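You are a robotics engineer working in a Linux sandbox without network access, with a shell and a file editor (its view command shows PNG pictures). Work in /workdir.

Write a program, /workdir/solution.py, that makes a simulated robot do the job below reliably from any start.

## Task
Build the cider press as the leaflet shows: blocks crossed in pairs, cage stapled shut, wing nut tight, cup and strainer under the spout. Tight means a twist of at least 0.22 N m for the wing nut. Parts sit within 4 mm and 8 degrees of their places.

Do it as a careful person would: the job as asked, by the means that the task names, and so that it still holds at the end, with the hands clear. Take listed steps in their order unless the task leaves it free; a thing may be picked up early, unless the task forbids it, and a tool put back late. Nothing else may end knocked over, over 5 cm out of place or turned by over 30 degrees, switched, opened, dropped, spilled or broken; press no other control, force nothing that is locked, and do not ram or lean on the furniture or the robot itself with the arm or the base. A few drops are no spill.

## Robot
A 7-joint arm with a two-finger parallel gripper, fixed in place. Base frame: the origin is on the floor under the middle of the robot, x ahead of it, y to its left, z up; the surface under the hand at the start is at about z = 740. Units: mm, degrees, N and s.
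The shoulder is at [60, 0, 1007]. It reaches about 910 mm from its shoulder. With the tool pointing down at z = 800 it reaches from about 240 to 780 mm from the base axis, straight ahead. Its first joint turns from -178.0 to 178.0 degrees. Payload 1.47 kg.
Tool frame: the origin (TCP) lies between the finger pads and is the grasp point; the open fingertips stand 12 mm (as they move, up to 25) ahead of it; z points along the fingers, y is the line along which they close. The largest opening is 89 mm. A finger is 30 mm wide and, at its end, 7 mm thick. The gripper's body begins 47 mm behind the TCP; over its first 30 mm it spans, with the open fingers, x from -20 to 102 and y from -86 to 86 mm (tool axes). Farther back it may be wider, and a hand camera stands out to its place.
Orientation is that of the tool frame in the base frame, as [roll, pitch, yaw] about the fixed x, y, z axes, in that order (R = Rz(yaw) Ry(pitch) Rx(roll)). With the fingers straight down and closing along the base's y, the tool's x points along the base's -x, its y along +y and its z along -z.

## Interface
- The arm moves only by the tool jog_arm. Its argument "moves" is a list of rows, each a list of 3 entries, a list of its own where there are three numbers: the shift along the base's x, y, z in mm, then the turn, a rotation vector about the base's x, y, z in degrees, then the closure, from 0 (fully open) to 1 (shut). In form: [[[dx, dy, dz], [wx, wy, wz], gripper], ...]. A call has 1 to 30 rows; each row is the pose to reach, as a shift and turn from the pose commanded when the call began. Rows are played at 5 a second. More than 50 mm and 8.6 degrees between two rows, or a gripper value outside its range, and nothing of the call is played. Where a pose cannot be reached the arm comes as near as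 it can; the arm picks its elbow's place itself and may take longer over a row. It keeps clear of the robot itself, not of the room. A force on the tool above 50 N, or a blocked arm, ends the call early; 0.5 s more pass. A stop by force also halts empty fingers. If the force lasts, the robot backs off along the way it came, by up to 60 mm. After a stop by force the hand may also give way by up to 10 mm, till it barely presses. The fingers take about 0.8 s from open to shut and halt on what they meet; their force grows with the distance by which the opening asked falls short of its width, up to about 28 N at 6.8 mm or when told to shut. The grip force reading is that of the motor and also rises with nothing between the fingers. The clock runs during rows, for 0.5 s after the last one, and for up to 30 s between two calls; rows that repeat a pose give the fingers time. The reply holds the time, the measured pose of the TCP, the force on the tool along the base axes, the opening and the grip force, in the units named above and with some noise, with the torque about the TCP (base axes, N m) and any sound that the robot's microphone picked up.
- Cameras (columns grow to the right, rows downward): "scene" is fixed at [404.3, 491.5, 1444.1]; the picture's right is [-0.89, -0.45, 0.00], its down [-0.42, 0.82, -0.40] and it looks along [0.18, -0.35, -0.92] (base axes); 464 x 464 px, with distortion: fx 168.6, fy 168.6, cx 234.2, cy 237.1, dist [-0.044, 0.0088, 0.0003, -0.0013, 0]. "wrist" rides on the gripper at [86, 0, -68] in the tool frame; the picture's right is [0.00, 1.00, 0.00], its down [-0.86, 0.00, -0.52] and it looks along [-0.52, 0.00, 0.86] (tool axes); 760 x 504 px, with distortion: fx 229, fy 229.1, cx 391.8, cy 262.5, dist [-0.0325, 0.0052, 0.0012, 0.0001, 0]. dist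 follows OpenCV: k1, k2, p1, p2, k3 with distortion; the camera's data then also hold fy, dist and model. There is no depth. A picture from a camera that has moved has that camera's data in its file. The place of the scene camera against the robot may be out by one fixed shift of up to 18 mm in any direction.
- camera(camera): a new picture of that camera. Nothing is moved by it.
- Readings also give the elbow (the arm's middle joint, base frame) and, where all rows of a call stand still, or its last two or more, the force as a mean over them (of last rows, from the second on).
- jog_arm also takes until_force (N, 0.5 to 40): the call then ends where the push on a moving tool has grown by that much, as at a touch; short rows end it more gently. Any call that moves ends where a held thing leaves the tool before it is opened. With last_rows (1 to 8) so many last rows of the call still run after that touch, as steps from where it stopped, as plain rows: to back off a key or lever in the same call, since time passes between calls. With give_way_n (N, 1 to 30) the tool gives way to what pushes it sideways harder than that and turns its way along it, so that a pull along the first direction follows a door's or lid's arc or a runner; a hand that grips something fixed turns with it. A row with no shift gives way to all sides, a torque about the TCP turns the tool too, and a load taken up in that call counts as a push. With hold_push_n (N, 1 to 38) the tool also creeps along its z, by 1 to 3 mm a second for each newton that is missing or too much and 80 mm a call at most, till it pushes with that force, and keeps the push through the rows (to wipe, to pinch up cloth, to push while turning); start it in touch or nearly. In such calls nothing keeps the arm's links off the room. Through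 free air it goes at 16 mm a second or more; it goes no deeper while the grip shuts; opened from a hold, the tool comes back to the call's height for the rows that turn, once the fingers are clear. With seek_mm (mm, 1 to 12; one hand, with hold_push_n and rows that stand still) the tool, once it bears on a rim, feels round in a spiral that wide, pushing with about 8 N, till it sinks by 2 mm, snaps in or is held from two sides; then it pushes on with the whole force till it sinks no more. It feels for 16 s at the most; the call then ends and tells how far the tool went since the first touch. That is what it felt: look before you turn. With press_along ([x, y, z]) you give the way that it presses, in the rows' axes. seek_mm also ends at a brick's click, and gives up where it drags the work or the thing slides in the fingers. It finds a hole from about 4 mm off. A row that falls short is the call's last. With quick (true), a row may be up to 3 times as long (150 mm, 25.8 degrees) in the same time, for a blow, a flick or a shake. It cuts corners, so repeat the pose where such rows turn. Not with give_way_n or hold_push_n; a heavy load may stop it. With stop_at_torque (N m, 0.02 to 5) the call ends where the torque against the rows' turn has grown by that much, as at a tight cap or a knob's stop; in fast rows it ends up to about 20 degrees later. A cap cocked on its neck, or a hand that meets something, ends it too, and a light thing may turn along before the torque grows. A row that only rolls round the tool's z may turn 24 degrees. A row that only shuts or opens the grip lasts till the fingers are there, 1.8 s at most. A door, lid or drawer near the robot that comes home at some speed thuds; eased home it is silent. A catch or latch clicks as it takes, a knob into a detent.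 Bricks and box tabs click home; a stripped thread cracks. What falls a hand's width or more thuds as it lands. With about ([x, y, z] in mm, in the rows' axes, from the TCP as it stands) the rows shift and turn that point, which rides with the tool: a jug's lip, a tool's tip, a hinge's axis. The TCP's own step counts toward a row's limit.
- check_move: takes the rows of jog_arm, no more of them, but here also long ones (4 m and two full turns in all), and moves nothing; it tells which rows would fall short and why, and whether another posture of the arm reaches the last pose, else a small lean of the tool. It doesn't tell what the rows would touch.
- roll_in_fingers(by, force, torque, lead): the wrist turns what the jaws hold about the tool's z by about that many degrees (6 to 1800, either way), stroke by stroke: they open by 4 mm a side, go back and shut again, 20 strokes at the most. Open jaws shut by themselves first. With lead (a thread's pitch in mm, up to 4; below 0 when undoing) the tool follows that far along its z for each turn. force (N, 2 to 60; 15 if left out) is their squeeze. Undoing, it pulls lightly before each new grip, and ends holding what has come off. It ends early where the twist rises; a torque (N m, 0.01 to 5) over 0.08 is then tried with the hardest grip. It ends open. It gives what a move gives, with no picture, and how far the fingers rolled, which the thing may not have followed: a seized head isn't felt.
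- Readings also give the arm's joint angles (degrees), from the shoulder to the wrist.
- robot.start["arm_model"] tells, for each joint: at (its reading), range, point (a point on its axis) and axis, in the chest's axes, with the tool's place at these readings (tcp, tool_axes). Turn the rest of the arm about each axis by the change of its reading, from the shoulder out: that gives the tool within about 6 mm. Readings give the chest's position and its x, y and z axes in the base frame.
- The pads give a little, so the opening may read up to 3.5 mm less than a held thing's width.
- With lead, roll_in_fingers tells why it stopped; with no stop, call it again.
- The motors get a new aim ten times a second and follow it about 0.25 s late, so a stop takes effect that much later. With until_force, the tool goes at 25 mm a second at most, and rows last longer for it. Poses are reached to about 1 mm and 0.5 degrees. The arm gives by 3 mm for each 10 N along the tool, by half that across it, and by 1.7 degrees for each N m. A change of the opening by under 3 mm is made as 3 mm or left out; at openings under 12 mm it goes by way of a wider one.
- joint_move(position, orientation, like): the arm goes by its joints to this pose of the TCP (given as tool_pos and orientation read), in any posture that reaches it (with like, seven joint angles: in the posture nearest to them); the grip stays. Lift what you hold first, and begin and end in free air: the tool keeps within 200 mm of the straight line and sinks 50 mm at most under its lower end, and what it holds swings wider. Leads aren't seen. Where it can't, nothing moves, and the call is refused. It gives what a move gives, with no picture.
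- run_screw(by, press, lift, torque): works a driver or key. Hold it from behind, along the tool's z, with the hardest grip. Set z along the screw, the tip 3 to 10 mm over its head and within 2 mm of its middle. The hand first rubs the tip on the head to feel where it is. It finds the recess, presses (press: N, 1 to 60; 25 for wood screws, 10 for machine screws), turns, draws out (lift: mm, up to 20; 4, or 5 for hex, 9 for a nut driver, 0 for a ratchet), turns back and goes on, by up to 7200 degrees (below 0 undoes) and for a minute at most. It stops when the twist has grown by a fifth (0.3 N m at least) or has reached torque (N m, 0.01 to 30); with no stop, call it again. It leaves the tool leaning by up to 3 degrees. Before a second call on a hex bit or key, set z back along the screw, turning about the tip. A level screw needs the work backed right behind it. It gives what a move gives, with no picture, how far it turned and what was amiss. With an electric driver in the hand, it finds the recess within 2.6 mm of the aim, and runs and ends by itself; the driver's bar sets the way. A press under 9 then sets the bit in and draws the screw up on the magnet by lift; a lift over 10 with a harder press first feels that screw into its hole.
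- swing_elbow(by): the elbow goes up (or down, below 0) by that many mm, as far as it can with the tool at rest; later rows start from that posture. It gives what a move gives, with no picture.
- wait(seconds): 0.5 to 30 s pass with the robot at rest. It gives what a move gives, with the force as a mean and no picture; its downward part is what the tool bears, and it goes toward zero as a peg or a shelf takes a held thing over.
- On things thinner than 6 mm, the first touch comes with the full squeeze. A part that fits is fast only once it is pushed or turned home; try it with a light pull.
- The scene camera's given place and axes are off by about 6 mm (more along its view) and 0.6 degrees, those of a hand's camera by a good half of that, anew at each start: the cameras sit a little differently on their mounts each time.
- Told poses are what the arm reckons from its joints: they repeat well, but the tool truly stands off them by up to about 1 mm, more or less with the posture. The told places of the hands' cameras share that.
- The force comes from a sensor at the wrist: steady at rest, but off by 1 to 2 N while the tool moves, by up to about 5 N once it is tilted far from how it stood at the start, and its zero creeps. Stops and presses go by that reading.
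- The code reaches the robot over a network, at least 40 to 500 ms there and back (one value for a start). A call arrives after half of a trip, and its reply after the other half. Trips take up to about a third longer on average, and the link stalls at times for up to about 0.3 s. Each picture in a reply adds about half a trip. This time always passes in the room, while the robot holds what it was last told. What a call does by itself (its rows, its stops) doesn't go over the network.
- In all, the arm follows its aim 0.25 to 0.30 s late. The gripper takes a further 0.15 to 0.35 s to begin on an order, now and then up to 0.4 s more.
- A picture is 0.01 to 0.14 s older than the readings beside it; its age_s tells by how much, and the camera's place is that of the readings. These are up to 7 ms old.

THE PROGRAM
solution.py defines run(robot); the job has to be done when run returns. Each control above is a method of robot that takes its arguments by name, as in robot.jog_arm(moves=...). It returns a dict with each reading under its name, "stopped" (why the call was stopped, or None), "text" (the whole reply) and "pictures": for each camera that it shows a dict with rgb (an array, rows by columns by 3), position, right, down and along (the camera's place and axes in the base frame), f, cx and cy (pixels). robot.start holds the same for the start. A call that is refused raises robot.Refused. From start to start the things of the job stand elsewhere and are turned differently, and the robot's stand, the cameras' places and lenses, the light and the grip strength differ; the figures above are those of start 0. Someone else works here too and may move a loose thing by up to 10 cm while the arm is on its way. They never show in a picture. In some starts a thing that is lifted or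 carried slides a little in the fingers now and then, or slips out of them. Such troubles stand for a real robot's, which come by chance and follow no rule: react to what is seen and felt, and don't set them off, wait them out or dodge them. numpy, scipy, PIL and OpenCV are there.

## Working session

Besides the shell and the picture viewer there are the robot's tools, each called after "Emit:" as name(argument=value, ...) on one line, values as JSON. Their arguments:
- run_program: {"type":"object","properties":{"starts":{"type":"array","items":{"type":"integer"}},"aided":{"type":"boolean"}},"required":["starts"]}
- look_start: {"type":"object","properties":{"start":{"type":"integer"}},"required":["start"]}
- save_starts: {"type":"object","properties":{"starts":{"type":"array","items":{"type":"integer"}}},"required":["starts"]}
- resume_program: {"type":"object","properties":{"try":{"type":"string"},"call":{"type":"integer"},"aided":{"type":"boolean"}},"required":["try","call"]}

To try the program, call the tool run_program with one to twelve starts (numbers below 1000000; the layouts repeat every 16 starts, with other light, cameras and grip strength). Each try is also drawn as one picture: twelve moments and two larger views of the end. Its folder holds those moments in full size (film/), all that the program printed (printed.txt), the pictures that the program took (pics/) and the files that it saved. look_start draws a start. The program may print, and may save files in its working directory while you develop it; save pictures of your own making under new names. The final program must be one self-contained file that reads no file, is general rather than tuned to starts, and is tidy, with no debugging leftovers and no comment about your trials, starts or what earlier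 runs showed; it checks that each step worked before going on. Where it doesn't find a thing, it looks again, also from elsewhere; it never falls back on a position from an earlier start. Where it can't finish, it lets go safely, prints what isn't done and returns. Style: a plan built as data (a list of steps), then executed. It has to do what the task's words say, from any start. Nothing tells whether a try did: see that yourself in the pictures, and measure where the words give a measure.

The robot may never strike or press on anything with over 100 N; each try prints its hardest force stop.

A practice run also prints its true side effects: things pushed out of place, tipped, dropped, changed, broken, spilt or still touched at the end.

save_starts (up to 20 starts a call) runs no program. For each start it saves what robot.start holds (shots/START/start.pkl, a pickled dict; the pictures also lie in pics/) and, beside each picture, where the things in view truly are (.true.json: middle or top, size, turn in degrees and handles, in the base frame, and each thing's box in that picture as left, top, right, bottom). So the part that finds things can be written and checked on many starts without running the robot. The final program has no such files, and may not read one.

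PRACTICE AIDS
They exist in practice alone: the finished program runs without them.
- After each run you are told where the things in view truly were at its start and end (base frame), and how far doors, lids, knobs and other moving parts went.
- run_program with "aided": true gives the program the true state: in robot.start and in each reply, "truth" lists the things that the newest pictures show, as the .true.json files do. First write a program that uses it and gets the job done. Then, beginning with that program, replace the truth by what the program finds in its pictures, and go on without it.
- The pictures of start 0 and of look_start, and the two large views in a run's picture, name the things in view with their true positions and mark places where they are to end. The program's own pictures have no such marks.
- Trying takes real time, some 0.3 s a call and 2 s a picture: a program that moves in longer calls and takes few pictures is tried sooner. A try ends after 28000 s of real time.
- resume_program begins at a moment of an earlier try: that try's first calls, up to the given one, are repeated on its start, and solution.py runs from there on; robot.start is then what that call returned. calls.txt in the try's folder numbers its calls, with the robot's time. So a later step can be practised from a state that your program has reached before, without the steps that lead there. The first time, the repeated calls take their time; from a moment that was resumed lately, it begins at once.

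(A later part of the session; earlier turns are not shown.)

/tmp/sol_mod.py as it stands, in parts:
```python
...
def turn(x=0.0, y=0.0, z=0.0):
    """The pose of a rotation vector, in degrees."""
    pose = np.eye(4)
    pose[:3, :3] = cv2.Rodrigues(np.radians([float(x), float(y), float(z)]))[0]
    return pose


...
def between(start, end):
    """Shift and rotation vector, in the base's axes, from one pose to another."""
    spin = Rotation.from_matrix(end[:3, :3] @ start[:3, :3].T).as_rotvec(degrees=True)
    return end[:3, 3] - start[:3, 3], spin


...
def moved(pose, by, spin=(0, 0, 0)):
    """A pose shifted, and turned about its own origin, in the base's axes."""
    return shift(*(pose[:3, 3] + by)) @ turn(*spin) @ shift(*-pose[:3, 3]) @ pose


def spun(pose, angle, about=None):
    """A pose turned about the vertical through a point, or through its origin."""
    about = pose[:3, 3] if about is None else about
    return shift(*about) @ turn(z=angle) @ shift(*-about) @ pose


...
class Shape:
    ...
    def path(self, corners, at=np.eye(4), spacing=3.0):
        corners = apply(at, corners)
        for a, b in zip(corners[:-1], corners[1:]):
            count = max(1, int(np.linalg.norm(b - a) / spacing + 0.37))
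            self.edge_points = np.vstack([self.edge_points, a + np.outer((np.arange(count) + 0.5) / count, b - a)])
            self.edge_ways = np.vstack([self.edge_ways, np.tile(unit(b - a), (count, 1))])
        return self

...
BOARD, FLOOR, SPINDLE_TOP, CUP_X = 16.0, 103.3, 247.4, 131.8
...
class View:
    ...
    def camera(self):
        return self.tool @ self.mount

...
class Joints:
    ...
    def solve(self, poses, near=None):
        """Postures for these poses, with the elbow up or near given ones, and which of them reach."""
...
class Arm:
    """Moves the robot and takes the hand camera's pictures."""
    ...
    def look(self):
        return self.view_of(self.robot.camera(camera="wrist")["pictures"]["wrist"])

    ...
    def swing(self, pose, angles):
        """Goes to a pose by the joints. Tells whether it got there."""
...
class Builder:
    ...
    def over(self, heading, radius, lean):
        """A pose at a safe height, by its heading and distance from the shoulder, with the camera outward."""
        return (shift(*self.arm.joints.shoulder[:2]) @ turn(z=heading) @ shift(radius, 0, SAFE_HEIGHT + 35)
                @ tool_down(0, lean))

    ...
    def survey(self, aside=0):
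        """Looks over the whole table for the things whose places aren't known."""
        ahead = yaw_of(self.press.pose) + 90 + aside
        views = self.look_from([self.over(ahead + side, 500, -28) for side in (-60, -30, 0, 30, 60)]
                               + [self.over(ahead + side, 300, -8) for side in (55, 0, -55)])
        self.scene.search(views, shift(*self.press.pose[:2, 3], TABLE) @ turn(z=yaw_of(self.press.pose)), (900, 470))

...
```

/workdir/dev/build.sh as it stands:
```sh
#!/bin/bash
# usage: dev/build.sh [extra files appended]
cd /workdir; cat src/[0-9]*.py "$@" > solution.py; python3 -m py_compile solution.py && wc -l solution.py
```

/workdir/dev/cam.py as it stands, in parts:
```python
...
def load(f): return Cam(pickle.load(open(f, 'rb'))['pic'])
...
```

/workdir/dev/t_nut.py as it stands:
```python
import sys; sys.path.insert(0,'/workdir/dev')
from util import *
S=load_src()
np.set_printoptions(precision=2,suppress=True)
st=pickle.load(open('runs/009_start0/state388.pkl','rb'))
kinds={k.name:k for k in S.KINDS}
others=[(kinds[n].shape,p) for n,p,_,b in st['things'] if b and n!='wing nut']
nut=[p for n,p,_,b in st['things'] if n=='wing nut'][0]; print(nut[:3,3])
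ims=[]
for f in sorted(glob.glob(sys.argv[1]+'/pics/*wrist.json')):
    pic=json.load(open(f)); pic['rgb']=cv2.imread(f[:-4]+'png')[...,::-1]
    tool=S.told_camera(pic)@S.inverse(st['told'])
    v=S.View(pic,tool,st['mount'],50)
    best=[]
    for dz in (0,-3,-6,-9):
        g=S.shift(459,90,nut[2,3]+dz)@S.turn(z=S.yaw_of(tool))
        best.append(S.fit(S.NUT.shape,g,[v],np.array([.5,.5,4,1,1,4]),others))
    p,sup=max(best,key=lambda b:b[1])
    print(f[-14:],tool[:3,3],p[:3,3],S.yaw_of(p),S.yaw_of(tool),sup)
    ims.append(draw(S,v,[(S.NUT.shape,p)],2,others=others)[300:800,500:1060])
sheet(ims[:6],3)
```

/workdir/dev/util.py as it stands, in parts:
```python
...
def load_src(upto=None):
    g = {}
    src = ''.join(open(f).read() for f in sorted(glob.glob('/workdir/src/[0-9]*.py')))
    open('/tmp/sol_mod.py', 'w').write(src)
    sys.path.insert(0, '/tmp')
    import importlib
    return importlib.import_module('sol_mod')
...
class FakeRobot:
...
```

```bash
cd /workdir; cat runs/$(ls runs | tail -1)/log.txt | cut -c1-260;  python3 dev/t_nut.py runs/$(ls runs | tail -1)
```

```text
start t 737.6 [460.2, 90.2, 1001.4] [179.9, 1.0, -90.4] F [-0.6, -0.2, 0.0] T [0.03, -0.09, -0.02] gap 30.0 q 10.7 101.9 stopped in row 9: the force on the tool changed by as much as was asked; the commanded pose now lies on the row's line, as far along as the
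   CAM [ 458.5    3.  1068.6] [-1.      0.0082  0.0019] [0.0079 0.8471 0.5314] [ 0.0028  0.5314 -0.8472]
back t 742.6 [460.2, 90.1, 1002.4] [179.9, 1.0, 89.7] F [0.3, 0.2, -0.4] T [-0.04, 0.04, 0.0] gap 30.0 q 25.5 -73.8  mean force: [0.19, 0.13, -0.19]
   CAM [ 459.1  177.5 1069.8] [ 1.     -0.0066  0.0015] [-0.0064 -0.8465  0.5324] [-0.0023 -0.5324 -0.8465]
roll t 745.1 [459.8, 89.9, 1001.6] [179.9, 1.0, -90.6] F [0.2, 0.4, -0.1] T [-0.06, 0.05, -0.01] gap 30.0 q 7.1 101.4 
   CAM [ 457.8    2.3 1068.8] [-9.999e-01  1.240e-02  5.000e-04] [0.0108 0.8464 0.5325] [ 0.0061  0.5325 -0.8464]
back t 750.8 [459.8, 90.1, 1001.8] [-180.0, 1.1, 89.8] F [-1.5, 0.5, 0.0] T [-0.09, 0.14, 0.0] gap 30.0 q 26.2 -73.8  mean force: [-0.08, 0.51, -0.09]
roll t 753.1 [460.0, 89.8, 1000.7] [180.0, 1.1, -90.6] F [0.2, 0.2, 2.5] T [0.0, 0.08, 0.04] gap 30.0 q 7.7 101.5 
back t 757.7 [460.0, 90.6, 1000.4] [-180.0, 1.1, 89.7] F [-1.5, 0.5, 0.2] T [-0.09, 0.11, 0.0] gap 30.0 q 26.8 -73.5  mean force: [-0.32, 0.42, 0.17]
roll t 760.0 [460.2, 89.4, 999.4] [179.9, 1.0, -90.7] F [-1.4, -3.3, 0.7] T [-0.04, 0.05, 0.05] gap 30.0 q 8.3 101.6 
back t 764.5 [460.1, 90.2, 999.5] [-179.9, 1.0, 89.7] F [-1.9, 0.1, 0.2] T [-0.04, 0.1, -0.01] gap 30.0 q 27.4 -73.5  mean force: [-0.65, 0.17, 0.17]
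roll t 766.8 [460.0, 89.7, 998.6] [180.0, 1.0, -90.6] F [0.8, 0.6, 0.1] T [-0.07, 0.08, -0.01] gap 30.0 q 8.7 101.7 
back t 771.6 [459.9, 90.2, 998.3] [179.8, 1.0, 89.8] F [-0.7, 0.4, 0.0] T [-0.04, 0.05, -0.01] gap 30.0 q 23.8 -74.1  mean force: [-0.12, 0.26, 0.0]
roll t 773.9 [460.3, 89.7, 997.2] [179.8, 1.0, -90.4] F [0.9, 0.7, 0.0] T [-0.05, 0.08, 0.04] gap 30.0 q 9.8 101.6 
back t 778.7 [460.0, 90.4, 997.3] [179.9, 1.0, 89.7] F [-0.7, 0.5, -0.2] T [-0.07, 0.03, 0.0] gap 30.0 q 24.6 -74.0  mean force: [-0.13, 0.51, -0.2]
roll t 781.0 [460.0, 89.3, 996.3] [179.9, 1.0, -90.7] F [2.2, -2.0, -0.2] T [-0.05, 0.07, 0.04] gap 30.0 q 10.6 102.1 
back t 786.0 [460.0, 90.3, 995.8] [-179.9, 1.0, 89.8] F [-0.7, 0.3, -0.1] T [-0.06, 0.02, 0.01] gap 30.0 q 25.3 -74.0  mean force: [-0.22, 0.4, 0.02]
roll t 788.3 [459.9, 89.6, 994.9] [179.9, 1.0, -90.5] F [1.6, -2.0, -0.2] T [-0.04, 0.02, 0.05] gap 30.0 q 7.0 101.3 
back t 793.3 [459.9, 89.9, 995.0] [-179.9, 1.0, 89.6] F [-1.0, -0.1, -0.2] T [0.0, 0.06, 0.0] gap 30.0 q 26.1 -73.7  mean force: [-0.19, -0.01, -0.22]
roll t 795.6 [459.9, 89.9, 994.4] [180.0, 1.1, -90.3] F [0.5, 0.3, -0.2] T [-0.01, 0.06, 0.04] gap 30.0 q 7.9 101.1 
   CAM [ 458.2    2.5 1061.4] [-1.0e+00  6.7e-03 -2.0e-04] [0.0055 0.8457 0.5335] [ 0.0037  0.5335 -0.8458]
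back t 800.8 [459.8, 90.3, 994.1] [179.9, 1.1, 89.8] F [0.2, 0.3, -0.1] T [-0.06, 0.07, 0.01] gap 30.0 q 27.1 -73.5  mean force: [0.24, 0.44, -0.24]
slow t 803.1 [460.2, 90.3, 993.7] [179.9, 1.1, 29.9] F [-0.4, 0.2, -0.2] T [-0.03, -0.01, 0.02] gap 30.0 q 20.9 -15.4 
slow t 805.4 [460.3, 89.8, 993.4] [179.9, 1.1, -30.2] F [0.3, 0.2, -0.4] T [-0.05, 0.01, 0.0] gap 30.0 q 14.9 42.7 
slow t 807.4 [460.3, 89.4, 993.0] [179.9, 0.9, -90.7] F [-1.2, -3.3, 0.5] T [-0.08, -0.14, 0.05] gap 30.0 q 8.8 101.8 
back t 813.2 [460.0, 90.8, 992.7] [-179.9, 0.9, 89.5] F [-1.7, 2.2, -0.2] T [0.04, -0.05, 0.03] gap 30.0 q 23.6 -74.0  mean force: [0.12, 0.92, -0.34]
slow t 815.6 [460.8, 90.3, 992.6] [180.0, 0.8, 29.5] F [2.6, 1.4, -0.2] T [0.01, 0.04, 0.04] gap 30.0 q 17.6 -15.7 
slow t 817.5 [460.7, 89.4, 992.2] [179.9, 0.9, -30.7] F [1.9, -1.7, -0.3] T [0.04, -0.03, 0.02] gap 30.0 q 11.8 42.6 
slow t 819.8 [460.0, 88.8, 991.8] [179.9, 0.8, -90.7] F [0.2, -3.4, -0.4] T [-0.02, 0.03, 0.04] gap 30.0 q 5.9 101.4 
back t 825.2 [459.9, 89.8, 992.2] [-179.9, 1.0, 89.7] F [-2.7, -0.2, -0.1] T [0.01, -0.14, 0.03] gap 30.0 q 25.0 -74.0  mean force: [-0.66, 0.13, -0.04]
slow t 827.5 [459.9, 89.8, 991.9] [-180.0, 0.9, 29.6] F [-0.3, 0.1, -0.3] T [0.05, 0.01, -0.01] gap 30.0 q 18.8 -15.6 
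slow t 829.4 [459.9, 90.1, 991.4] [179.9, 1.0, -30.3] F [0.9, 0.0, -0.2] T [-0.04, 0.09, 0.02] gap 30.0 q 13.0 42.5 
slow t 831.3 [459.9, 90.1, 991.1] [-180.0, 1.0, -90.3] F [1.5, 0.2, -0.3] T [0.04, -0.06, -0.03] gap 30.0 q 7.0 101.1 
back t 836.2 [460.0, 90.3, 991.3] [-179.9, 1.0, 89.8] F [1.1, 0.6, -0.1] T [-0.07, -0.07, -0.03] gap 30.0 q 21.9 -74.6  mean force: [-0.12, 0.16, -0.08]
slow t 838.5 [460.5, 90.0, 991.0] [180.0, 1.0, 29.7] F [0.5, 0.1, -0.4] T [-0.02, -0.02, -0.02] gap 30.0 q 16.1 -16.2 
slow t 840.4 [460.6, 89.5, 990.6] [-180.0, 1.0, -30.5] F [1.5, -1.8, -0.6] T [-0.1, 0.05, 0.04] gap 30.0 q 10.4 42.2 
slow t 843.5 [460.1, 89.3, 990.3] [179.9, 0.9, -89.2] F [0.1, -0.7, -0.4] T [-0.06, 0.04, -0.12] gap 30.0 q 8.9 100.4 stopped in row 6: the torque grew by the amount asked; the commanded pose is now the measured one
   CAM [ 460.1    2.2 1057.6] [-9.999e-01 -1.330e-02  6.000e-04] [-0.0109  0.8476  0.5305] [-0.0076  0.5305 -0.8477]
fine t 844.8 [460.1, 89.3, 990.3] [-180.0, 0.9, -92.6] F [-0.8, -0.5, 0.3] T [-0.01, -0.13, 0.18] gap 30.0 q 8.5 103.7 
fine t 845.9 [459.8, 89.2, 990.2] [-180.0, 0.9, -96.7] F [-0.5, 0.2, 0.4] T [-0.02, 0.17, 0.19] gap 30.0 q 8.1 107.7 
fine t 847.0 [459.8, 89.2, 990.2] [180.0, 0.9, -100.3] F [-0.4, 0.0, 0.2] T [-0.06, -0.1, 0.19] gap 30.0 q 7.7 111.2 
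fine t 848.1 [459.8, 89.4, 990.2] [-180.0, 0.9, -104.5] F [0.7, 0.4, -0.3] T [-0.03, 0.03, 0.22] gap 30.0 q 7.3 115.4 
fine t 849.2 [459.8, 89.4, 990.1] [180.0, 0.9, -108.5] F [0.3, 0.1, -0.2] T [-0.01, 0.03, 0.21] gap 30.0 q 6.9 119.3 
fine t 850.3 [459.8, 89.4, 990.1] [-180.0, 0.9, -112.5] F [-0.1, 0.2, -0.1] T [-0.03, -0.02, 0.13] gap 29.6 q 6.4 123.3 
fine t 851.4 [459.8, 89.4, 990.1] [179.9, 0.9, -116.7] F [0.3, 0.2, -0.3] T [-0.02, 0.01, 0.09] gap 29.6 q 6.0 127.5 
fine t 852.5 [459.8, 89.5, 990.1] [179.9, 0.9, -120.6] F [0.4, 0.4, 0.1] T [-0.05, 0.03, 0.01] gap 28.8 q 5.6 131.3 
fine t 853.6 [459.7, 89.4, 990.1] [179.9, 0.9, -124.9] F [0.3, 0.0, -0.2] T [0.01, 0.01, -0.03] gap 28.4 q 5.1 135.6 
fine t 854.7 [459.6, 89.3, 990.1] [179.9, 0.9, -128.4] F [-0.1, -0.4, -0.1] T [-0.04, 0.0, 0.24] gap 27.6 q 4.7 138.9 
fine t 855.8 [459.5, 89.2, 990.1] [179.9, 0.9, -132.5] F [0.1, -0.2, -0.1] T [0.0, 0.0, 0.27] gap 27.6 q 4.3 143.0 
fine t 856.9 [459.5, 89.2, 990.1] [179.9, 0.8, -136.4] F [-3.2, -1.5, 0.8] T [0.04, -0.06, 0.34] gap 27.6 q 3.9 146.9 
fine t 858.0 [459.5, 89.3, 990.1] [179.9, 0.7, -140.3] F [-2.5, -1.6, 0.0] T [-0.08, 0.01, 0.38] gap 27.6 q 3.4 150.8 
fine t 859.1 [459.5, 89.4, 990.0] [179.9, 0.7, -144.3] F [0.7, -0.6, -0.3] T [-0.05, 0.09, 0.4] gap 27.6 q 3.0 154.8 
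fine t 860.1 [459.5, 89.4, 990.0] [179.9, 0.7, -148.1] F [0.5, -0.1, 0.0] T [-0.03, 0.04, 0.44] gap 27.6 q 2.6 158.6 
fine t 861.2 [459.5, 89.5, 990.0] [-180.0, 0.7, -152.0] F [0.4, -0.2, -0.2] T [-0.03, 0.02, 0.5] gap 28.0 q 2.2 162.5 
wait t 862.9 [459.5, 89.5, 990.0] [-180.0, 0.7, -152.5] F [0.3, 0.3, -0.3] T [0.03, -0.09, 0.1] gap 28.0 q 2.1 163.0  mean force: [0.43, 0.18, -0.15]
t: 862.9
tool_pos: [459.5, 89.5, 990.0]
orientation: [-180.0, 0.7, -152.5]
wrist_force: [0.3, 0.3, -0.3]
mean force: [0.43, 0.18, -0.15]
torque: [0.03, -0.09, 0.1]
finger_gap: 28.0
gripper_force: 28.3
joint angles: [2.1, -13.0, 9.6, 126.8, 2.6, 65.4, 163.0]
elbow: [44.0, 8.1, 1303.9]
chest position: [0.1, 0.1, 1007.0]
chest axes: [[1.0, 0.0, 0.0], [0.0, 1.0, 0.0], [0.0, 0.0, 1.0]]
   CAM [ 381.    49.4 1057.9] [-4.597e-01  8.881e-01  6.000e-04] [0.7544 0.3902 0.5278] [ 0.4686  0.2431 -0.8493]
open t 864.8 [459.5, 89.4, 990.0] [179.9, 0.7, -153.1] F [0.3, -0.1, -0.5] T [0.02, 0.03, -0.01] gap 75.6 q 2.1 163.5  mean force: [0.28, 0.04, -0.42]
   CAM [ 381.    50.  1057.8] [-4.52e-01  8.92e-01  5.00e-04] [0.7578 0.3836 0.528 ] [ 0.4708  0.239  -0.8492]
shut t 867.0 [459.5, 89.5, 990.0] [179.9, 0.7, -152.9] F [0.2, 0.0, -0.5] T [0.09, 0.03, 0.09] gap 28.0 q 2.1 163.3  mean force: [0.25, -0.02, -0.5]
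fine t 867.9 [459.5, 89.5, 990.0] [-180.0, 0.7, -154.0] F [0.5, -0.5, -0.5] T [0.11, 0.03, 0.52] gap 28.0 q 2.0 164.5 
open t 870.4 [459.7, 89.1, 1050.2] [179.9, 0.7, -155.0] F [0.3, -0.1, -0.8] T [0.01, 0.04, 0.0] gap 75.6 q 1.5 165.2 
   CAM [ 380.4   52.4 1118.3] [-4.205e-01  9.073e-01  6.000e-04] [0.7702 0.3566 0.5288] [ 0.4796  0.2229 -0.8487]
[458.82  90.23 972.62]
431_wrist.json [ 459.08   91.26 1001.27] [458.87  90.13 973.51] -90.46874764090903 -90.40016282059123 0.7532055
433_wrist.json [ 458.63   89.16 1002.58] [458.79  90.02 973.3 ] 89.78902982410214 89.68998276632341 0.7892939
435_wrist.json [ 458.84   90.65 1001.59] [458.83  90.15 972.6 ] -90.77448462645341 -90.63994741141515 0.74448097
451_wrist.json [458.78  90.93 994.3 ] [458.85  90.16 966.3 ] -92.52737369881953 -90.31079880552188 0.76941204
469_wrist.json [458.87  90.39 990.18] [458.89  90.06 962.64] -92.23148863429992 -89.16852841394207 0.7665783
487_wrist.json [459.11  89.9  990.21] [459.07  89.9  962.06] -156.35062130195683 -152.56161643172402 0.29382402
490_wrist.json [459.47  89.82 990.12] [459.09  89.84 963.2 ] -153.17474412761868 -153.05981984889416 0.35042405
494_wrist.json [ 460.27   89.49 1050.71] [459.02  89.87 961.68] -152.5255402366733 -155.0630765277548 0.4723893
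```

```bash
cd /workdir
cat > dev/t_b.py <<'E'
import sys; sys.path.insert(0,'/workdir/dev')
from util import *
S=load_src()
np.set_printoptions(precision=2,suppress=True,linewidth=200)
d=pickle.load(open('runs/008_start0/survey.pkl','rb')); print(d.keys(), d['pics'][1].keys())
for s in range(16):
    st=pickle.load(open(f'shots/{s}/start.pkl','rb'))
    a=S.Arm(FakeRobot(st)); print(s,a.told_mount[:3,3], st['tool_pos'], st['pictures']['scene']['position'], a.joints.shoulder)
st=pickle.load(open('shots/0/start.pkl','rb'))
b=S.Builder(FakeRobot(st))
for h,r,l in ((-52,284,-10.7),(-27,240,-9.4),(-34,354,-10.7),(0,300,-8),(-9,310,-9.4),(0,330,0),(45,368,-13.3)):
    p=b.over(h,r,l); q,ok=b.arm.joints.solve([p]); print(h,r,l,q[0],ok)
print(b.arm.joints.limits)
E
python3 dev/t_b.py; sed -n 1,60p runs/008_start0/solution.py | tail -30
```

```text
dict_keys(['pics', 'start']) dict_keys(['position', 'right', 'down', 'along', 'f', 'cx', 'cy', 'fy', 'dist', 'model', 'age_s', 'rgb'])
0 [ 87.2   0.1 -68.7] [370.7, -125.6, 1157.5] [ 404.3  491.5 1444.1] [  60.1     0.09 1007.  ]
1 [ 86.12   0.75 -69.55] [388.3, 48.4, 1175.9] [  59.8 -638.6 1447.5] [  60.2     0.09 1007.1 ]
2 [ 85.48  -0.32 -69.65] [389.2, -42.2, 1180.6] [ 227.2  638.9 1446.2] [  60.     -0.21 1007.1 ]
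3 [ 85.52  -0.87 -68.65] [365.8, 140.9, 1120.9] [ 398.6 -634.7 1447.9] [  60.     -0.31 1007.  ]
4 [ 87.5  -1.6 -69.6] [475.2, -200.3, 1178.7] [  58.7 -488.4 1446.6] [  60.    -0.1 1007. ]
5 [ 85.5   -0.35 -70.  ] [457.5, -200.0, 1112.1] [  61.3  487.  1449.5] [  59.9    -0.11 1007.2 ]
6 [ 86.6  -1.2 -70. ] [389.3, -38.6, 1128.6] [ 227.6  633.5 1290.4] [  59.9    -0.21 1007.1 ]
7 [ 85.8  -0.8 -69.7] [397.6, 258.4, 1132.4] [ 226.1  494.5 1443.2] [  60.1     0.09 1007.  ]
8 [ 85.9   -0.07 -69.6 ] [334.2, -216.4, 1124.1] [ 223.2  486.7 1446.4] [  60.      0.29 1006.9 ]
9 [ 85.5    0.33 -69.7 ] [356.4, -397.7, 1142.6] [ 395.8  490.7 1444.5] [  59.8   -0.2 1006.9]
10 [ 85.2   1.  -70. ] [365.4, 4.9, 1107.8] [ 396.7  493.  1443.5] [  59.9    -0.01 1007.  ]
11 [ 86.2  -0.9 -69.7] [455.6, 83.2, 1130.1] [ 224.5  491.3 1444.2] [  59.9    -0.11 1006.9 ]
12 [ 88.1    0.58 -69.9 ] [368.1, 67.9, 1183.8] [  60.1  643.1 1445.6] [  60.2    0.  1007. ]
13 [ 87.72   0.73 -69.65] [306.9, 345.8, 1155.7] [  59.7 -636.6 1448.9] [  60.     -0.11 1007.  ]
14 [ 85.3   0.2 -69.6] [392.9, -244.2, 1094.7] [ 224.2 -639.2 1285.2] [  60.1    -0.01 1007.1 ]
15 [ 86.6  -1.  -69.9] [422.1, 255.9, 1178.2] [ 228.3 -635.4 1449. ] [  60.      0.09 1007.1 ]
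-52 284 -10.7 [-51.97 -47.43   0.   138.37  -0.    78.36   0.02] [ True]
-27 240 -9.4 [-26.96 -55.41   0.   141.3   -0.    84.71   0.03] [ True]
-34 354 -10.7 [-33.97 -33.09   0.   130.19  -0.    72.21   0.02] [ True]
0 300 -8 [  0.03 -41.67   0.   134.52  -0.    79.15   0.02] [ True]
-9 310 -9.4 [ -8.97 -40.88   0.   134.54  -0.    76.94   0.02] [ True]
0 330 0 [  0.03 -28.63   0.   124.05  -0.    84.58   0.02] [ True]
45 368 -13.3 [ 45.03 -32.44   0.   130.68  -0.    68.46   0.02] [ True]
[[-175.  175.]
 [-116.  118.]
 [-175.  175.]
 [  -3.  181.]
 [-175.  175.]
 [ -95.  178.]
 [-175.  175.]]
    back[:3, 3] = -pose[:3, :3].T @ pose[:3, 3]
    return back


def apply(pose, points):
    return np.asarray(points, float) @ pose[:3, :3].T + pose[:3, 3]


def unit(vectors):
    return vectors / np.maximum(np.linalg.norm(vectors, axis=-1, keepdims=True), 1e-9)


def wrap(degrees):
    return (degrees + 180.0) % 360.0 - 180.0


def yaw_of(pose):
    return np.degrees(np.arctan2(pose[1, 0], pose[0, 0]))


def between(start, end):
    """Shift and rotation vector, in the base's axes, from one pose to another."""
    spin = Rotation.from_matrix(end[:3, :3] @ start[:3, :3].T).as_rotvec(degrees=True)
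    return end[:3, 3] - start[:3, 3], spin


def apart(start, end):
    """Distance and angle between two poses."""
    return tuple(np.linalg.norm(part) for part in between(start, end))
```

```bash
cd /workdir; cat > dev/exp_refuse.py <<'E'

import time
np.set_printoptions(precision=1, suppress=True, linewidth=200)
def run(robot):
    log=open('log.txt','w'); print('T0',time.time(),file=log)
    b=Builder(robot); arm=b.arm
    def go(h,r,l,dz=0,yaw=0,pic=False):
        p=moved(b.over(h,r,l),dz*UP); p=spun(p,yaw); q,ok=arm.joints.solve([p])
        got=arm.swing(p,q[0]); extra=''
        if pic and got:
            pc=robot.camera(camera='wrist')['pictures']['wrist']
            print('PAIR',arm.reading['tool_pos'],arm.reading['orientation'],pc['position'],file=log)
        print(h,r,l,dz,yaw,q[0],ok,'OK' if got else 'REFUSED', arm.angles if got else '',file=log,flush=True)
        return got
    for l,dz in ((-10,0),(0,0),(15,0),(-10,70),(0,-100)):
        go(0,400,0,pic=True)
        for r in (310,290,270,250,230,210,190):
            if not go(-20,r+(-247*np.sin(np.radians(l))),l,dz): 
                print(robot.check_move(moves=[[*(x.tolist() for x in between(arm.aim,moved(b.over(-20,r+(-247*np.sin(np.radians(l))),l),dz*UP))),0]])['text'][:300],file=log)
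                break
    for h,r,l,y in ((0,400,0,100),(0,400,0,-100),(40,400,0,0),(-40,400,0,0),(0,560,-20,0),(40,520,-20,0),(-40,520,-20,0),(-40,450,20,90),(0,400,20,0)):
        go(h,r,l,0,y,True)
    print('T1',time.time(),file=log)
E
dev/build.sh dev/exp_refuse.py
```

```text
1443 solution.py
```

Emit:
run_program(starts=[0,4,12])

```text
start 0: the program ran to its end; ended at 75 s after 64 calls; force stops 0; side effects: none; picture: runs/012_start0/film.png
truly, at the start (base frame, mm): drain disc middle [372.0, 309.0, 752.0], turned -131.0 degrees; half-moon board middle [335.0, 476.0, 753.0], turned -71.0 degrees; half-moon board middle [620.0, 414.0, 753.0], turned -69.0 degrees; press block middle [312.0, 597.0, 750.0], turned -106.0 degrees; press block middle [610.0, 553.0, 750.0], turned 90.0 degrees; press block middle [532.0, 255.0, 750.0], turned 117.0 degrees; press block middle [480.0, 608.0, 750.0], turned -95.0 degrees; press block middle [556.0, 605.0, 750.0], turned -100.0 degrees; press block middle [421.0, 597.0, 750.0], turned -108.0 degrees; cage half middle [671.0, 176.0, 787.0], turned -32.0 degrees; cage half middle [502.0, -143.0, 787.0], turned -77.0 degrees; cage staple middle [622.0, 20.0, 746.0], turned -90.0 degrees; cage staple middle [422.0, -407.0, 746.0], turned 127.0 degrees; red pressure plate middle [371.0, -278.0, 749.0], turned 67.0 degrees; thrust washer middle [304.0, -382.0, 750.0], turned -106.0 degrees; juice cup middle [342.0, -155.0, 767.0], turned -73.0 degrees
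truly, at the end (base frame, mm): drain disc middle [372.0, 309.0, 752.0], turned -131.0 degrees; half-moon board middle [335.0, 476.0, 753.0], turned -71.0 degrees; half-moon board middle [620.0, 414.0, 753.0], turned -69.0 degrees; press block middle [312.0, 597.0, 750.0], turned -106.0 degrees; press block middle [610.0, 553.0, 750.0], turned 90.0 degrees; press block middle [532.0, 255.0, 750.0], turned 117.0 degrees; press block middle [480.0, 608.0, 750.0], turned -95.0 degrees; press block middle [556.0, 605.0, 750.0], turned -100.0 degrees; press block middle [421.0, 597.0, 750.0], turned -108.0 degrees; cage half middle [671.0, 176.0, 787.0], turned -32.0 degrees; cage half middle [502.0, -143.0, 787.0], turned -77.0 degrees; cage staple middle [622.0, 20.0, 746.0], turned -90.0 degrees; cage staple middle [422.0, -407.0, 746.0], turned 127.0 degrees; red pressure plate middle [371.0, -278.0, 749.0], turned 67.0 degrees; thrust washer middle [304.0, -382.0, 750.0], turned -106.0 degrees; juice cup middle [342.0, -155.0, 767.0], turned -73.0 degrees

start 4: the program ran to its end; ended at 87 s after 64 calls; force stops 0; side effects: none; picture: runs/012_start4/film.png
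truly, at the start (base frame, mm): drain disc middle [323.0, 186.0, 752.0], turned -85.0 degrees; half-moon board middle [590.0, 499.0, 753.0], turned -72.0 degrees; half-moon board middle [478.0, 298.0, 753.0], turned -144.0 degrees; press block middle [339.0, 363.0, 750.0], turned -97.0 degrees; press block middle [291.0, 490.0, 750.0], turned -108.0 degrees; press block middle [374.0, 541.0, 750.0], turned -82.0 degrees; press block middle [424.0, 495.0, 750.0], turned -95.0 degrees; press block middle [658.0, 286.0, 750.0], turned -12.0 degrees; press block middle [805.0, 285.0, 750.0], turned 146.0 degrees; cage half middle [699.0, 32.0, 787.0], turned 87.0 degrees; cage half middle [594.0, -187.0, 787.0], turned -43.0 degrees; cage staple middle [470.0, -408.0, 746.0], turned -73.0 degrees; cage staple middle [479.0, -336.0, 746.0], turned 99.0 degrees; red pressure plate middle [291.0, -366.0, 749.0], turned 38.0 degrees; thrust washer middle [394.0, -364.0, 750.0], turned -100.0 degrees; juice cup middle [406.0, -219.0, 768.0], turned 83.0 degrees
truly, at the end (base frame, mm): drain disc middle [323.0, 186.0, 752.0], turned -85.0 degrees; half-moon board middle [590.0, 499.0, 753.0], turned -72.0 degrees; half-moon board middle [478.0, 298.0, 753.0], turned -144.0 degrees; press block middle [339.0, 363.0, 750.0], turned -97.0 degrees; press block middle [291.0, 490.0, 750.0], turned -108.0 degrees; press block middle [374.0, 541.0, 750.0], turned -82.0 degrees; press block middle [424.0, 495.0, 750.0], turned -95.0 degrees; press block middle [658.0, 286.0, 750.0], turned -12.0 degrees; press block middle [805.0, 285.0, 750.0], turned 146.0 degrees; cage half middle [699.0, 32.0, 787.0], turned 87.0 degrees; cage half middle [594.0, -187.0, 787.0], turned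 -43.0 degrees; cage staple middle [470.0, -408.0, 746.0], turned -73.0 degrees; cage staple middle [479.0, -336.0, 746.0], turned 99.0 degrees; red pressure plate middle [291.0, -366.0, 749.0], turned 38.0 degrees; thrust washer middle [394.0, -364.0, 750.0], turned -100.0 degrees; juice cup middle [406.0, -219.0, 768.0], turned 83.0 degrees

start 12: the program ran to its end; ended at 73 s after 64 calls; force stops 0; side effects: none; picture: runs/012_start12/film.png
truly, at the start (base frame, mm): drain disc middle [321.0, 447.0, 752.0], turned -47.0 degrees; half-moon board middle [183.0, 409.0, 753.0], turned 45.0 degrees; half-moon board middle [336.0, 765.0, 753.0], turned -14.0 degrees; press block middle [-3.0, 571.0, 750.0], turned 100.0 degrees; press block middle [192.0, 587.0, 750.0], turned -50.0 degrees; press block middle [259.0, 627.0, 750.0], turned -92.0 degrees; press block middle [44.0, 683.0, 750.0], turned 87.0 degrees; press block middle [507.0, 594.0, 750.0], turned -142.0 degrees; press block middle [140.0, 811.0, 750.0], turned 91.0 degrees; cage half middle [575.0, 468.0, 787.0], turned -58.0 degrees; cage half middle [654.0, 216.0, 787.0], turned -24.0 degrees; cage staple middle [700.0, -38.0, 746.0], turned -97.0 degrees; cage staple middle [640.0, 364.0, 746.0], turned -122.0 degrees; red pressure plate middle [887.0, -166.0, 749.0], turned -66.0 degrees; thrust washer middle [661.0, -141.0, 750.0], turned -48.0 degrees; juice cup middle [728.0, 95.0, 767.0], turned 119.0 degrees
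truly, at the end (base frame, mm): drain disc middle [321.0, 447.0, 752.0], turned -47.0 degrees; half-moon board middle [183.0, 409.0, 753.0], turned 45.0 degrees; half-moon board middle [336.0, 765.0, 753.0], turned -14.0 degrees; press block middle [-3.0, 571.0, 750.0], turned 100.0 degrees; press block middle [192.0, 587.0, 750.0], turned -50.0 degrees; press block middle [259.0, 627.0, 750.0], turned -92.0 degrees; press block middle [44.0, 683.0, 750.0], turned 87.0 degrees; press block middle [507.0, 594.0, 750.0], turned -142.0 degrees; press block middle [140.0, 811.0, 750.0], turned 91.0 degrees; cage half middle [575.0, 468.0, 787.0], turned -58.0 degrees; cage half middle [654.0, 216.0, 787.0], turned -24.0 degrees; cage staple middle [640.0, 364.0, 746.0], turned -122.0 degrees; red pressure plate middle [887.0, -166.0, 749.0], turned -66.0 degrees; juice cup middle [728.0, 95.0, 767.0], turned 119.0 degrees; juice strainer middle [581.0, 28.0, 748.0], turned -152.0 degrees; wing nut middle [460.0, 66.0, 758.0], turned -103.0 degrees
```

```bash
cd /workdir; grep -h '^T[01]' runs/012_*/log.txt; grep -v PAIR runs/012_start0/log.txt | cut -c1-250; python3 - <<'E'
import re,ast,numpy as np,glob
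from scipy.spatial.transform import Rotation as R
np.set_printoptions(precision=2,suppress=True,linewidth=200)
for f in sorted(glob.glob('runs/012_*/log.txt')):
    A=[];y=[]
    for l in open(f):
        if l.startswith('PAIR'):
            p,o,c=[np.array(ast.literal_eval(x)) for x in re.findall(r'\[.*?\]',l)]
            A.append(np.c_[np.eye(3),R.from_euler('xyz',o,degrees=True).as_matrix()]); y.append(c-p)
    A=np.vstack(A);y=np.concatenate(y); s=np.linalg.lstsq(A,y,rcond=None)[0]; print(f,s,np.abs(y-A@s).max(),(y-A@s).std())
E
```

```text
T0 1798541788.6208389
T1 1798541873.700148
T0 1798541791.8873997
T1 1798541877.342194
T0 1798541789.6589108
T1 1798541885.5031552
T0 1798541788.6208389
0 400 0 0 0 [  0.  -15.1   0.  112.9  -0.   82.2   0. ] [ True] OK [ -0.3 -15.    0.3 112.9   0.   82.4  -0.2]
-20 352.8910998837318 -10 0 0 [-20.  -32.7   0.  129.7  -0.   73.    0. ] [ True] OK [-19.2 -32.6  -0.6 129.6  -0.3  73.1   0.2]
-20 332.8910998837318 -10 0 0 [-20.  -36.7   0.  132.3  -0.   74.4   0. ] [ True] OK [-19.2 -36.6  -0.6 132.2  -0.3  74.4   0.2]
-20 312.8910998837318 -10 0 0 [-20.  -40.8   0.  134.7  -0.   76.1   0. ] [ True] OK [-19.1 -40.7  -0.7 134.6  -0.4  76.2   0.2]
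-20 292.8910998837318 -10 0 0 [-20.  -44.9   0.  136.9  -0.   78.    0. ] [ True] OK [-19.1 -44.9  -0.5 137.   -0.4  77.9   0.4]
-20 272.8910998837318 -10 0 0 [-20.  -49.1   0.  138.9  -0.   80.2   0. ] [ True] OK [-19.1 -49.2  -0.6 139.   -0.5  80.2   0.3]
-20 252.89109988373178 -10 0 0 [-20.  -53.3   0.  140.7  -0.   82.6   0. ] [ True] OK [-19.1 -53.3  -0.6 140.7  -0.5  82.5   0.4]
-20 232.89109988373178 -10 0 0 [-20.  -57.5   0.  142.3  -0.   85.2   0. ] [ True] OK [-19.  -57.5  -0.5 142.3  -0.5  85.2   0.5]
0 400 0 0 0 [  0.  -15.1   0.  112.9  -0.   82.2   0. ] [ True] OK [ -0.5 -14.9   0.4 112.6   0.2  82.5  -0.2]
-20 310.0 0 0 0 [-20.  -32.5   0.  126.8  -0.   85.7   0. ] [ True] OK [-19.4 -32.8  -0.5 126.9  -0.1  85.7   0.2]
-20 290.0 0 0 0 [-20.  -36.5   0.  129.3  -0.   87.1   0. ] [ True] OK [-19.3 -36.5  -0.5 129.4  -0.2  87.1   0.3]
-20 270.0 0 0 0 [-20.  -40.4   0.  131.7  -0.   88.8   0. ] [ True] OK [-19.2 -40.6  -0.5 131.8  -0.3  88.7   0.3]
-20 250.0 0 0 0 [-20.  -44.4   0.  133.8  -0.   90.6   0. ] [ True] OK [-19.2 -44.5  -0.5 134.   -0.3  90.5   0.4]
-20 230.0 0 0 0 [-20.  -48.5   0.  135.8  -0.   92.7   0. ] [ True] OK [-19.2 -48.4  -0.5 135.8  -0.3  92.6   0.4]
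-20 210.0 0 0 0 [-20.  -52.5   0.  137.5   0.   95.    0. ] [ True] OK [-19.1 -52.5  -0.4 137.5  -0.3  95.    0.5]
-20 190.0 0 0 0 [-20.  -56.5   0.  139.    0.   97.5   0. ] [ True] REFUSED 
every row is in reach
0 400 0 0 0 [  0.  -15.1   0.  112.9  -0.   82.2   0. ] [ True] OK [  0.  -14.9   0.2 112.5  -0.2  82.5   0.4]
-20 246.0716958596774 15 0 0 [-20.  -31.7   0.  124.3   0.  102.3   0. ] [ True] OK [-19.3 -31.9  -0.5 124.5  -0.2 102.1   0.4]
-20 226.0716958596774 15 0 0 [-20.  -35.6   0.  126.9   0.  103.7   0. ] [ True] OK [-19.2 -35.7  -0.4 127.   -0.3 103.5   0.4]
-20 206.0716958596774 15 0 0 [-20.  -39.5   0.  129.2   0.  105.2   0. ] [ True] OK [-19.1 -39.7  -0.4 129.4  -0.3 105.1   0.5]
-20 186.0716958596774 15 0 0 [-20.  -43.4   0.  131.4   0.  107.    0. ] [ True] OK [-19.1 -43.6  -0.4 131.5  -0.3 106.9   0.5]
-20 166.0716958596774 15 0 0 [-20.  -47.3   0.  133.3   0.  109.    0. ] [ True] OK [-20.2 -47.5   0.2 133.5   0.  108.8  -0.1]
-20 146.0716958596774 15 0 0 [-20.  -51.2   0.  135.    0.  111.2   0. ] [ True] REFUSED 
every row is in reach
0 400 0 0 0 [  0.  -15.1   0.  112.9  -0.   82.2   0. ] [ True] OK [ -0.3 -14.9   0.5 112.6   0.   82.6   0. ]
-20 352.8910998837318 -10 70 0 [-20.  -30.1   0.  116.2  -0.   83.8   0. ] [ True] OK [-19.  -30.2  -0.7 116.4  -0.4  83.8   0.3]
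-20 332.8910998837318 -10 70 0 [-20.  -33.8   0.  118.7  -0.   85.1   0. ] [ True] OK [-18.9 -33.8  -0.6 118.8  -0.5  84.9   0.3]
-20 312.8910998837318 -10 70 0 [-20.  -37.4   0.  121.   -0.   86.5   0. ] [ True] OK [-18.9 -37.5  -0.6 121.1  -0.6  86.4   0.3]
-20 292.8910998837318 -10 70 0 [-20.  -41.1   0.  123.   -0.   88.1   0. ] [ True] OK [-18.8 -41.2  -0.6 123.2  -0.6  87.9   0.4]
-20 272.8910998837318 -10 70 0 [-20.  -44.7   0.  124.9  -0.   89.9   0. ] [ True] OK [-18.8 -44.9  -0.5 125.   -0.6  89.8   0.5]
-20 252.89109988373178 -10 70 0 [-20.  -48.4   0.  126.5  -0.   91.9   0. ] [ True] OK [-18.7 -48.5  -0.5 126.7  -0.6  91.7   0.6]
-20 232.89109988373178 -10 70 0 [-20.  -51.9   0.  127.9  -0.   94.    0. ] [ True] OK [-18.7 -52.1  -0.4 128.1  -0.6  93.9   0.7]
0 400 0 0 0 [  0.  -15.1   0.  112.9  -0.   82.2   0. ] [ True] OK [ -0.4 -15.2   0.2 112.9   0.2  82.3  -0.3]
-20 310.0 0 -100 0 [-20.  -32.7   0.  143.2  -0.   69.4   0. ] [ True] OK [-19.4 -32.6  -0.4 143.2  -0.3  69.3   0.1]
-20 290.0 0 -100 0 [-20.  -37.2   0.  146.1  -0.   71.    0. ] [ True] OK [-19.3 -37.2  -0.4 146.1  -0.3  70.9   0.2]
-20 270.0 0 -100 0 [-20.  -41.8   0.  148.9  -0.   73.    0. ] [ True] OK [-19.3 -41.8  -0.4 148.8  -0.3  72.8   0.2]
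-20 250.0 0 -100 0 [-20.  -46.6   0.  151.4  -0.   75.3   0. ] [ True] OK [-19.3 -46.7  -0.5 151.3  -0.4  75.2   0.2]
-20 230.0 0 -100 0 [-20.  -51.6   0.  153.7   0.   77.9   0. ] [ True] OK [-19.3 -51.8  -0.4 153.7  -0.4  77.9   0.3]
-20 210.0 0 -100 0 [-20.  -56.8   0.  155.8   0.   81.    0. ] [ True] OK [-19.3 -56.8  -0.5 155.8  -0.4  80.9   0.3]
-20 190.0 0 -100 0 [-20.  -62.1   0.  157.7   0.   84.4   0. ] [ True] OK [-19.2 -62.1  -0.4 157.7  -0.4  84.3   0.4]
0 400 0 0 100 [   0.   -15.2    0.   112.9   -0.    82.2 -100. ] [ True] OK [  1.4 -15.   -1.2 112.7  -0.3  82.2 -99.7]
0 400 0 0 -100 [  0.  -15.1   0.  112.9  -0.   82.2 100. ] [ True] OK [ -1.6 -15.    1.3 112.7   0.4  82.3  99.7]
40 400 0 0 0 [ 40.  -15.1   0.  112.9  -0.   82.2   0. ] [ True] OK [ 37.9 -15.    1.8 112.7   0.5  82.3  -0.4]
-40 400 0 0 0 [-40.  -15.1   0.  112.9  -0.   82.2   0. ] [ True] OK [-39.  -14.8  -0.8 112.5  -0.2  82.6   0.2]
0 560 -20 0 0 [  0.    0.1   0.  103.7  -0.   56.2   0. ] [ True] OK [ -4.9   0.3   5.  103.5  -0.2  56.    0.2]
40 520 -20 0 0 [ 40.   -7.6   0.  112.2  -0.   55.4   0. ] [ True] OK [ 37.5  -7.8   2.2 112.2   0.6  55.6  -0.6]
-40 520 -20 0 0 [-40.   -7.6   0.  112.2  -0.   55.4   0. ] [ True] OK [-36.5  -7.6  -3.4 112.2  -0.5  55.2   0.2]
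-40 450 20 0 90 [-29.6  -4.1  -0.  103.2 -19.7  84.9 -77.2] [ True] OK [-28.3  -3.9  -1.2 103.  -19.9  85.1 -77.2]
0 400 20 0 0 [  0.    2.5   0.   92.5   0.  105.1   0. ] [ True] OK [-12.6   2.5  13.   92.4  -0.5 105.    0.3]
T1 1798541873.700148Traceback (most recent call last):
  File "<stdin>", line 8, in <module>
    node_or_string = parse(node_or_string.lstrip(" \t"), mode='eval')
    return compile(source, filename, mode, flags,
                   _feature_version=feature_version, optimize=optimize)
  File "<unknown>", line 1
    [ 545.1    0.6 1155.9]
      ^^^^^^^^^^^^
SyntaxError: invalid syntax. Perhaps you forgot a comma?
```

```bash
cd /workdir; python3 - <<'E'
import re,numpy as np,glob
from scipy.spatial.transform import Rotation as R
np.set_printoptions(precision=2,suppress=True,linewidth=200)
for f in sorted(glob.glob('runs/012_*/log.txt')):
    A=[];y=[]
    for l in open(f):
        if l.startswith('PAIR'):
            p,o,c=[np.array(x.replace(',',' ').split(),float) for x in re.findall(r'\[(.*?)\]',l)]
            A.append(np.c_[np.eye(3),R.from_euler('xyz',o,degrees=True).as_matrix()]); y.append(c-p)
    A=np.vstack(A);y=np.concatenate(y); s=np.linalg.lstsq(A,y,rcond=None)[0]; print(f,s,np.abs(y-A@s).max(),(y-A@s).std())
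E
grep -h REFUSED runs/012_start{4,12}/log.txt
cat > dev/exp_refuse.py <<'E'

np.set_printoptions(precision=0, suppress=True, linewidth=200)
def run(robot):
    log=open('log.txt','w')
    b=Builder(robot); arm=b.arm
    print(robot.start['pictures']['scene']['position'],file=log)
    def go(h,r,l,dz=0):
        p=moved(b.over(h,r,l),dz*UP); q,ok=arm.joints.solve([p])
        return arm.swing(p,q[0]),q[0]
    for h in (-90,-70,-50,-30,-10,10,30,50,70,90):
        go(h,400,0)
        out=[]
        for r in (200,230,260,290,320,350):
            got,q=go(h,r,0)
            if got: break
        print(h,'least radius',r,q,arm.angles,arm.reading['elbow'],file=log,flush=True)
        go(h,400,0)
    for h in (150,-150):
        p=moved(b.over(np.sign(h)*80,400,0),50*UP); p=spun(p,np.sign(h)*-70)@turn(y=50); q,ok=arm.joints.solve([p]); arm.swing(p,q[0]); arm.look()
E
dev/build.sh dev/exp_refuse.py
```

```text
runs/012_start0/log.txt [ -1.1    0.03   0.12  85.88   0.05 -68.85] 0.8665745842477861 0.31948429486283403
runs/012_start12/log.txt [ -1.35   0.34   0.65  86.81  -0.01 -69.22] 0.7274815493614994 0.28023386771724745
runs/012_start4/log.txt [ -0.49  -1.39   0.47  86.68   0.03 -69.5 ] 0.7619796668262502 0.2717334634189866
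-20 190.0 0 0 0 [-20.  -56.5  -0.  139.   -0.   97.5  -0. ] [ True] REFUSED 
-20 146.0716958596774 15 0 0 [-20.  -51.2  -0.  135.   -0.  111.2  -0. ] [ True] REFUSED 
-20 252.89109988373178 -10 0 0 [-20.  -53.3  -0.  140.7   0.   82.6  -0. ] [ True] REFUSED 
-20 190.0 0 0 0 [-20.  -56.5  -0.  139.    0.   97.5  -0. ] [ True] REFUSED 
-20 146.0716958596774 15 0 0 [-20.  -51.2  -0.  135.    0.  111.2  -0. ] [ True] REFUSED 
1439 solution.py
```

Emit:
run_program(starts=[0,4,14])

```text
start 0: the program ran to its end; ended at 69 s after 44 calls; force stops 0; side effects: none; picture: runs/013_start0/film.png
truly, at the start (base frame, mm): drain disc middle [372.0, 309.0, 752.0], turned -131.0 degrees; half-moon board middle [335.0, 476.0, 753.0], turned -71.0 degrees; half-moon board middle [620.0, 414.0, 753.0], turned -69.0 degrees; press block middle [312.0, 597.0, 750.0], turned -106.0 degrees; press block middle [610.0, 553.0, 750.0], turned 90.0 degrees; press block middle [532.0, 255.0, 750.0], turned 117.0 degrees; press block middle [480.0, 608.0, 750.0], turned -95.0 degrees; press block middle [556.0, 605.0, 750.0], turned -100.0 degrees; press block middle [421.0, 597.0, 750.0], turned -108.0 degrees; cage half middle [671.0, 176.0, 787.0], turned -32.0 degrees; cage half middle [502.0, -143.0, 787.0], turned -77.0 degrees; cage staple middle [622.0, 20.0, 746.0], turned -90.0 degrees; cage staple middle [422.0, -407.0, 746.0], turned 127.0 degrees; red pressure plate middle [371.0, -278.0, 749.0], turned 67.0 degrees; thrust washer middle [304.0, -382.0, 750.0], turned -106.0 degrees; juice cup middle [342.0, -155.0, 767.0], turned -73.0 degrees
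truly, at the end (base frame, mm): drain disc middle [372.0, 309.0, 752.0], turned -131.0 degrees; half-moon board middle [335.0, 476.0, 753.0], turned -71.0 degrees; half-moon board middle [620.0, 414.0, 753.0], turned -69.0 degrees; press block middle [312.0, 597.0, 750.0], turned -106.0 degrees; press block middle [610.0, 553.0, 750.0], turned 90.0 degrees; press block middle [532.0, 255.0, 750.0], turned 117.0 degrees; press block middle [480.0, 608.0, 750.0], turned -95.0 degrees; press block middle [556.0, 605.0, 750.0], turned -100.0 degrees; press block middle [421.0, 597.0, 750.0], turned -108.0 degrees; cage half middle [671.0, 176.0, 787.0], turned -32.0 degrees; cage half middle [502.0, -143.0, 787.0], turned -77.0 degrees; cage staple middle [622.0, 20.0, 746.0], turned -90.0 degrees; cage staple middle [422.0, -407.0, 746.0], turned 127.0 degrees; red pressure plate middle [371.0, -278.0, 749.0], turned 67.0 degrees; thrust washer middle [304.0, -382.0, 750.0], turned -106.0 degrees; juice cup middle [342.0, -155.0, 767.0], turned -73.0 degrees

start 4: the program ran to its end; ended at 78 s after 44 calls; force stops 0; side effects: none; picture: runs/013_start4/film.png
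truly, at the start (base frame, mm): drain disc middle [323.0, 186.0, 752.0], turned -85.0 degrees; half-moon board middle [590.0, 499.0, 753.0], turned -72.0 degrees; half-moon board middle [478.0, 298.0, 753.0], turned -144.0 degrees; press block middle [339.0, 363.0, 750.0], turned -97.0 degrees; press block middle [291.0, 490.0, 750.0], turned -108.0 degrees; press block middle [374.0, 541.0, 750.0], turned -82.0 degrees; press block middle [424.0, 495.0, 750.0], turned -95.0 degrees; press block middle [658.0, 286.0, 750.0], turned -12.0 degrees; press block middle [805.0, 285.0, 750.0], turned 146.0 degrees; cage half middle [699.0, 32.0, 787.0], turned 87.0 degrees; cage half middle [594.0, -187.0, 787.0], turned -43.0 degrees; cage staple middle [470.0, -408.0, 746.0], turned -73.0 degrees; cage staple middle [479.0, -336.0, 746.0], turned 99.0 degrees; red pressure plate middle [291.0, -366.0, 749.0], turned 38.0 degrees; thrust washer middle [394.0, -364.0, 750.0], turned -100.0 degrees; juice cup middle [406.0, -219.0, 768.0], turned 83.0 degrees
truly, at the end (base frame, mm): drain disc middle [323.0, 186.0, 752.0], turned -85.0 degrees; half-moon board middle [590.0, 499.0, 753.0], turned -72.0 degrees; half-moon board middle [478.0, 298.0, 753.0], turned -144.0 degrees; press block middle [339.0, 363.0, 750.0], turned -97.0 degrees; press block middle [291.0, 490.0, 750.0], turned -108.0 degrees; press block middle [374.0, 541.0, 750.0], turned -82.0 degrees; press block middle [424.0, 495.0, 750.0], turned -95.0 degrees; press block middle [658.0, 286.0, 750.0], turned -12.0 degrees; press block middle [805.0, 285.0, 750.0], turned 146.0 degrees; cage half middle [699.0, 32.0, 787.0], turned 87.0 degrees; cage half middle [594.0, -187.0, 787.0], turned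 -43.0 degrees; cage staple middle [470.0, -408.0, 746.0], turned -73.0 degrees; cage staple middle [479.0, -336.0, 746.0], turned 99.0 degrees; red pressure plate middle [291.0, -366.0, 749.0], turned 38.0 degrees; thrust washer middle [394.0, -364.0, 750.0], turned -100.0 degrees; juice cup middle [406.0, -219.0, 768.0], turned 83.0 degrees

start 14: the program ran to its end; ended at 89 s after 44 calls; force stops 0; side effects: none; picture: runs/013_start14/film.png
truly, at the start (base frame, mm): drain disc middle [352.0, 159.0, 752.0], turned -81.0 degrees; half-moon board middle [286.0, 303.0, 753.0], turned -83.0 degrees; half-moon board middle [568.0, 359.0, 753.0], turned 88.0 degrees; press block middle [432.0, 305.0, 750.0], turned 72.0 degrees; press block middle [352.0, 493.0, 750.0], turned 99.0 degrees; press block middle [257.0, 419.0, 750.0], turned -150.0 degrees; press block middle [433.0, 469.0, 750.0], turned 100.0 degrees; press block middle [662.0, 112.0, 750.0], turned -9.0 degrees; press block middle [723.0, 355.0, 750.0], turned -160.0 degrees; cage half middle [600.0, -78.0, 787.0], turned 23.0 degrees; cage half middle [388.0, -312.0, 787.0], turned -79.0 degrees; cage staple middle [537.0, -542.0, 746.0], turned -2.0 degrees; cage staple middle [419.0, -638.0, 746.0], turned 161.0 degrees; red pressure plate middle [398.0, -498.0, 749.0], turned 82.0 degrees; thrust washer middle [277.0, -560.0, 750.0], turned -61.0 degrees; juice cup middle [235.0, -83.0, 767.0], turned -166.0 degrees
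truly, at the end (base frame, mm): drain disc middle [352.0, 159.0, 752.0], turned -81.0 degrees; half-moon board middle [286.0, 303.0, 753.0], turned -83.0 degrees; half-moon board middle [568.0, 359.0, 753.0], turned 88.0 degrees; press block middle [432.0, 305.0, 750.0], turned 72.0 degrees; press block middle [352.0, 493.0, 750.0], turned 99.0 degrees; press block middle [257.0, 419.0, 750.0], turned -150.0 degrees; press block middle [433.0, 469.0, 750.0], turned 100.0 degrees; press block middle [662.0, 112.0, 750.0], turned -9.0 degrees; press block middle [723.0, 355.0, 750.0], turned -160.0 degrees; cage half middle [600.0, -78.0, 787.0], turned 23.0 degrees; cage half middle [388.0, -312.0, 787.0], turned -79.0 degrees; cage staple middle [537.0, -542.0, 746.0], turned -2.0 degrees; cage staple middle [419.0, -638.0, 746.0], turned 161.0 degrees; red pressure plate middle [398.0, -498.0, 749.0], turned 82.0 degrees; thrust washer middle [277.0, -560.0, 750.0], turned -61.0 degrees; juice cup middle [235.0, -83.0, 767.0], turned -166.0 degrees
```

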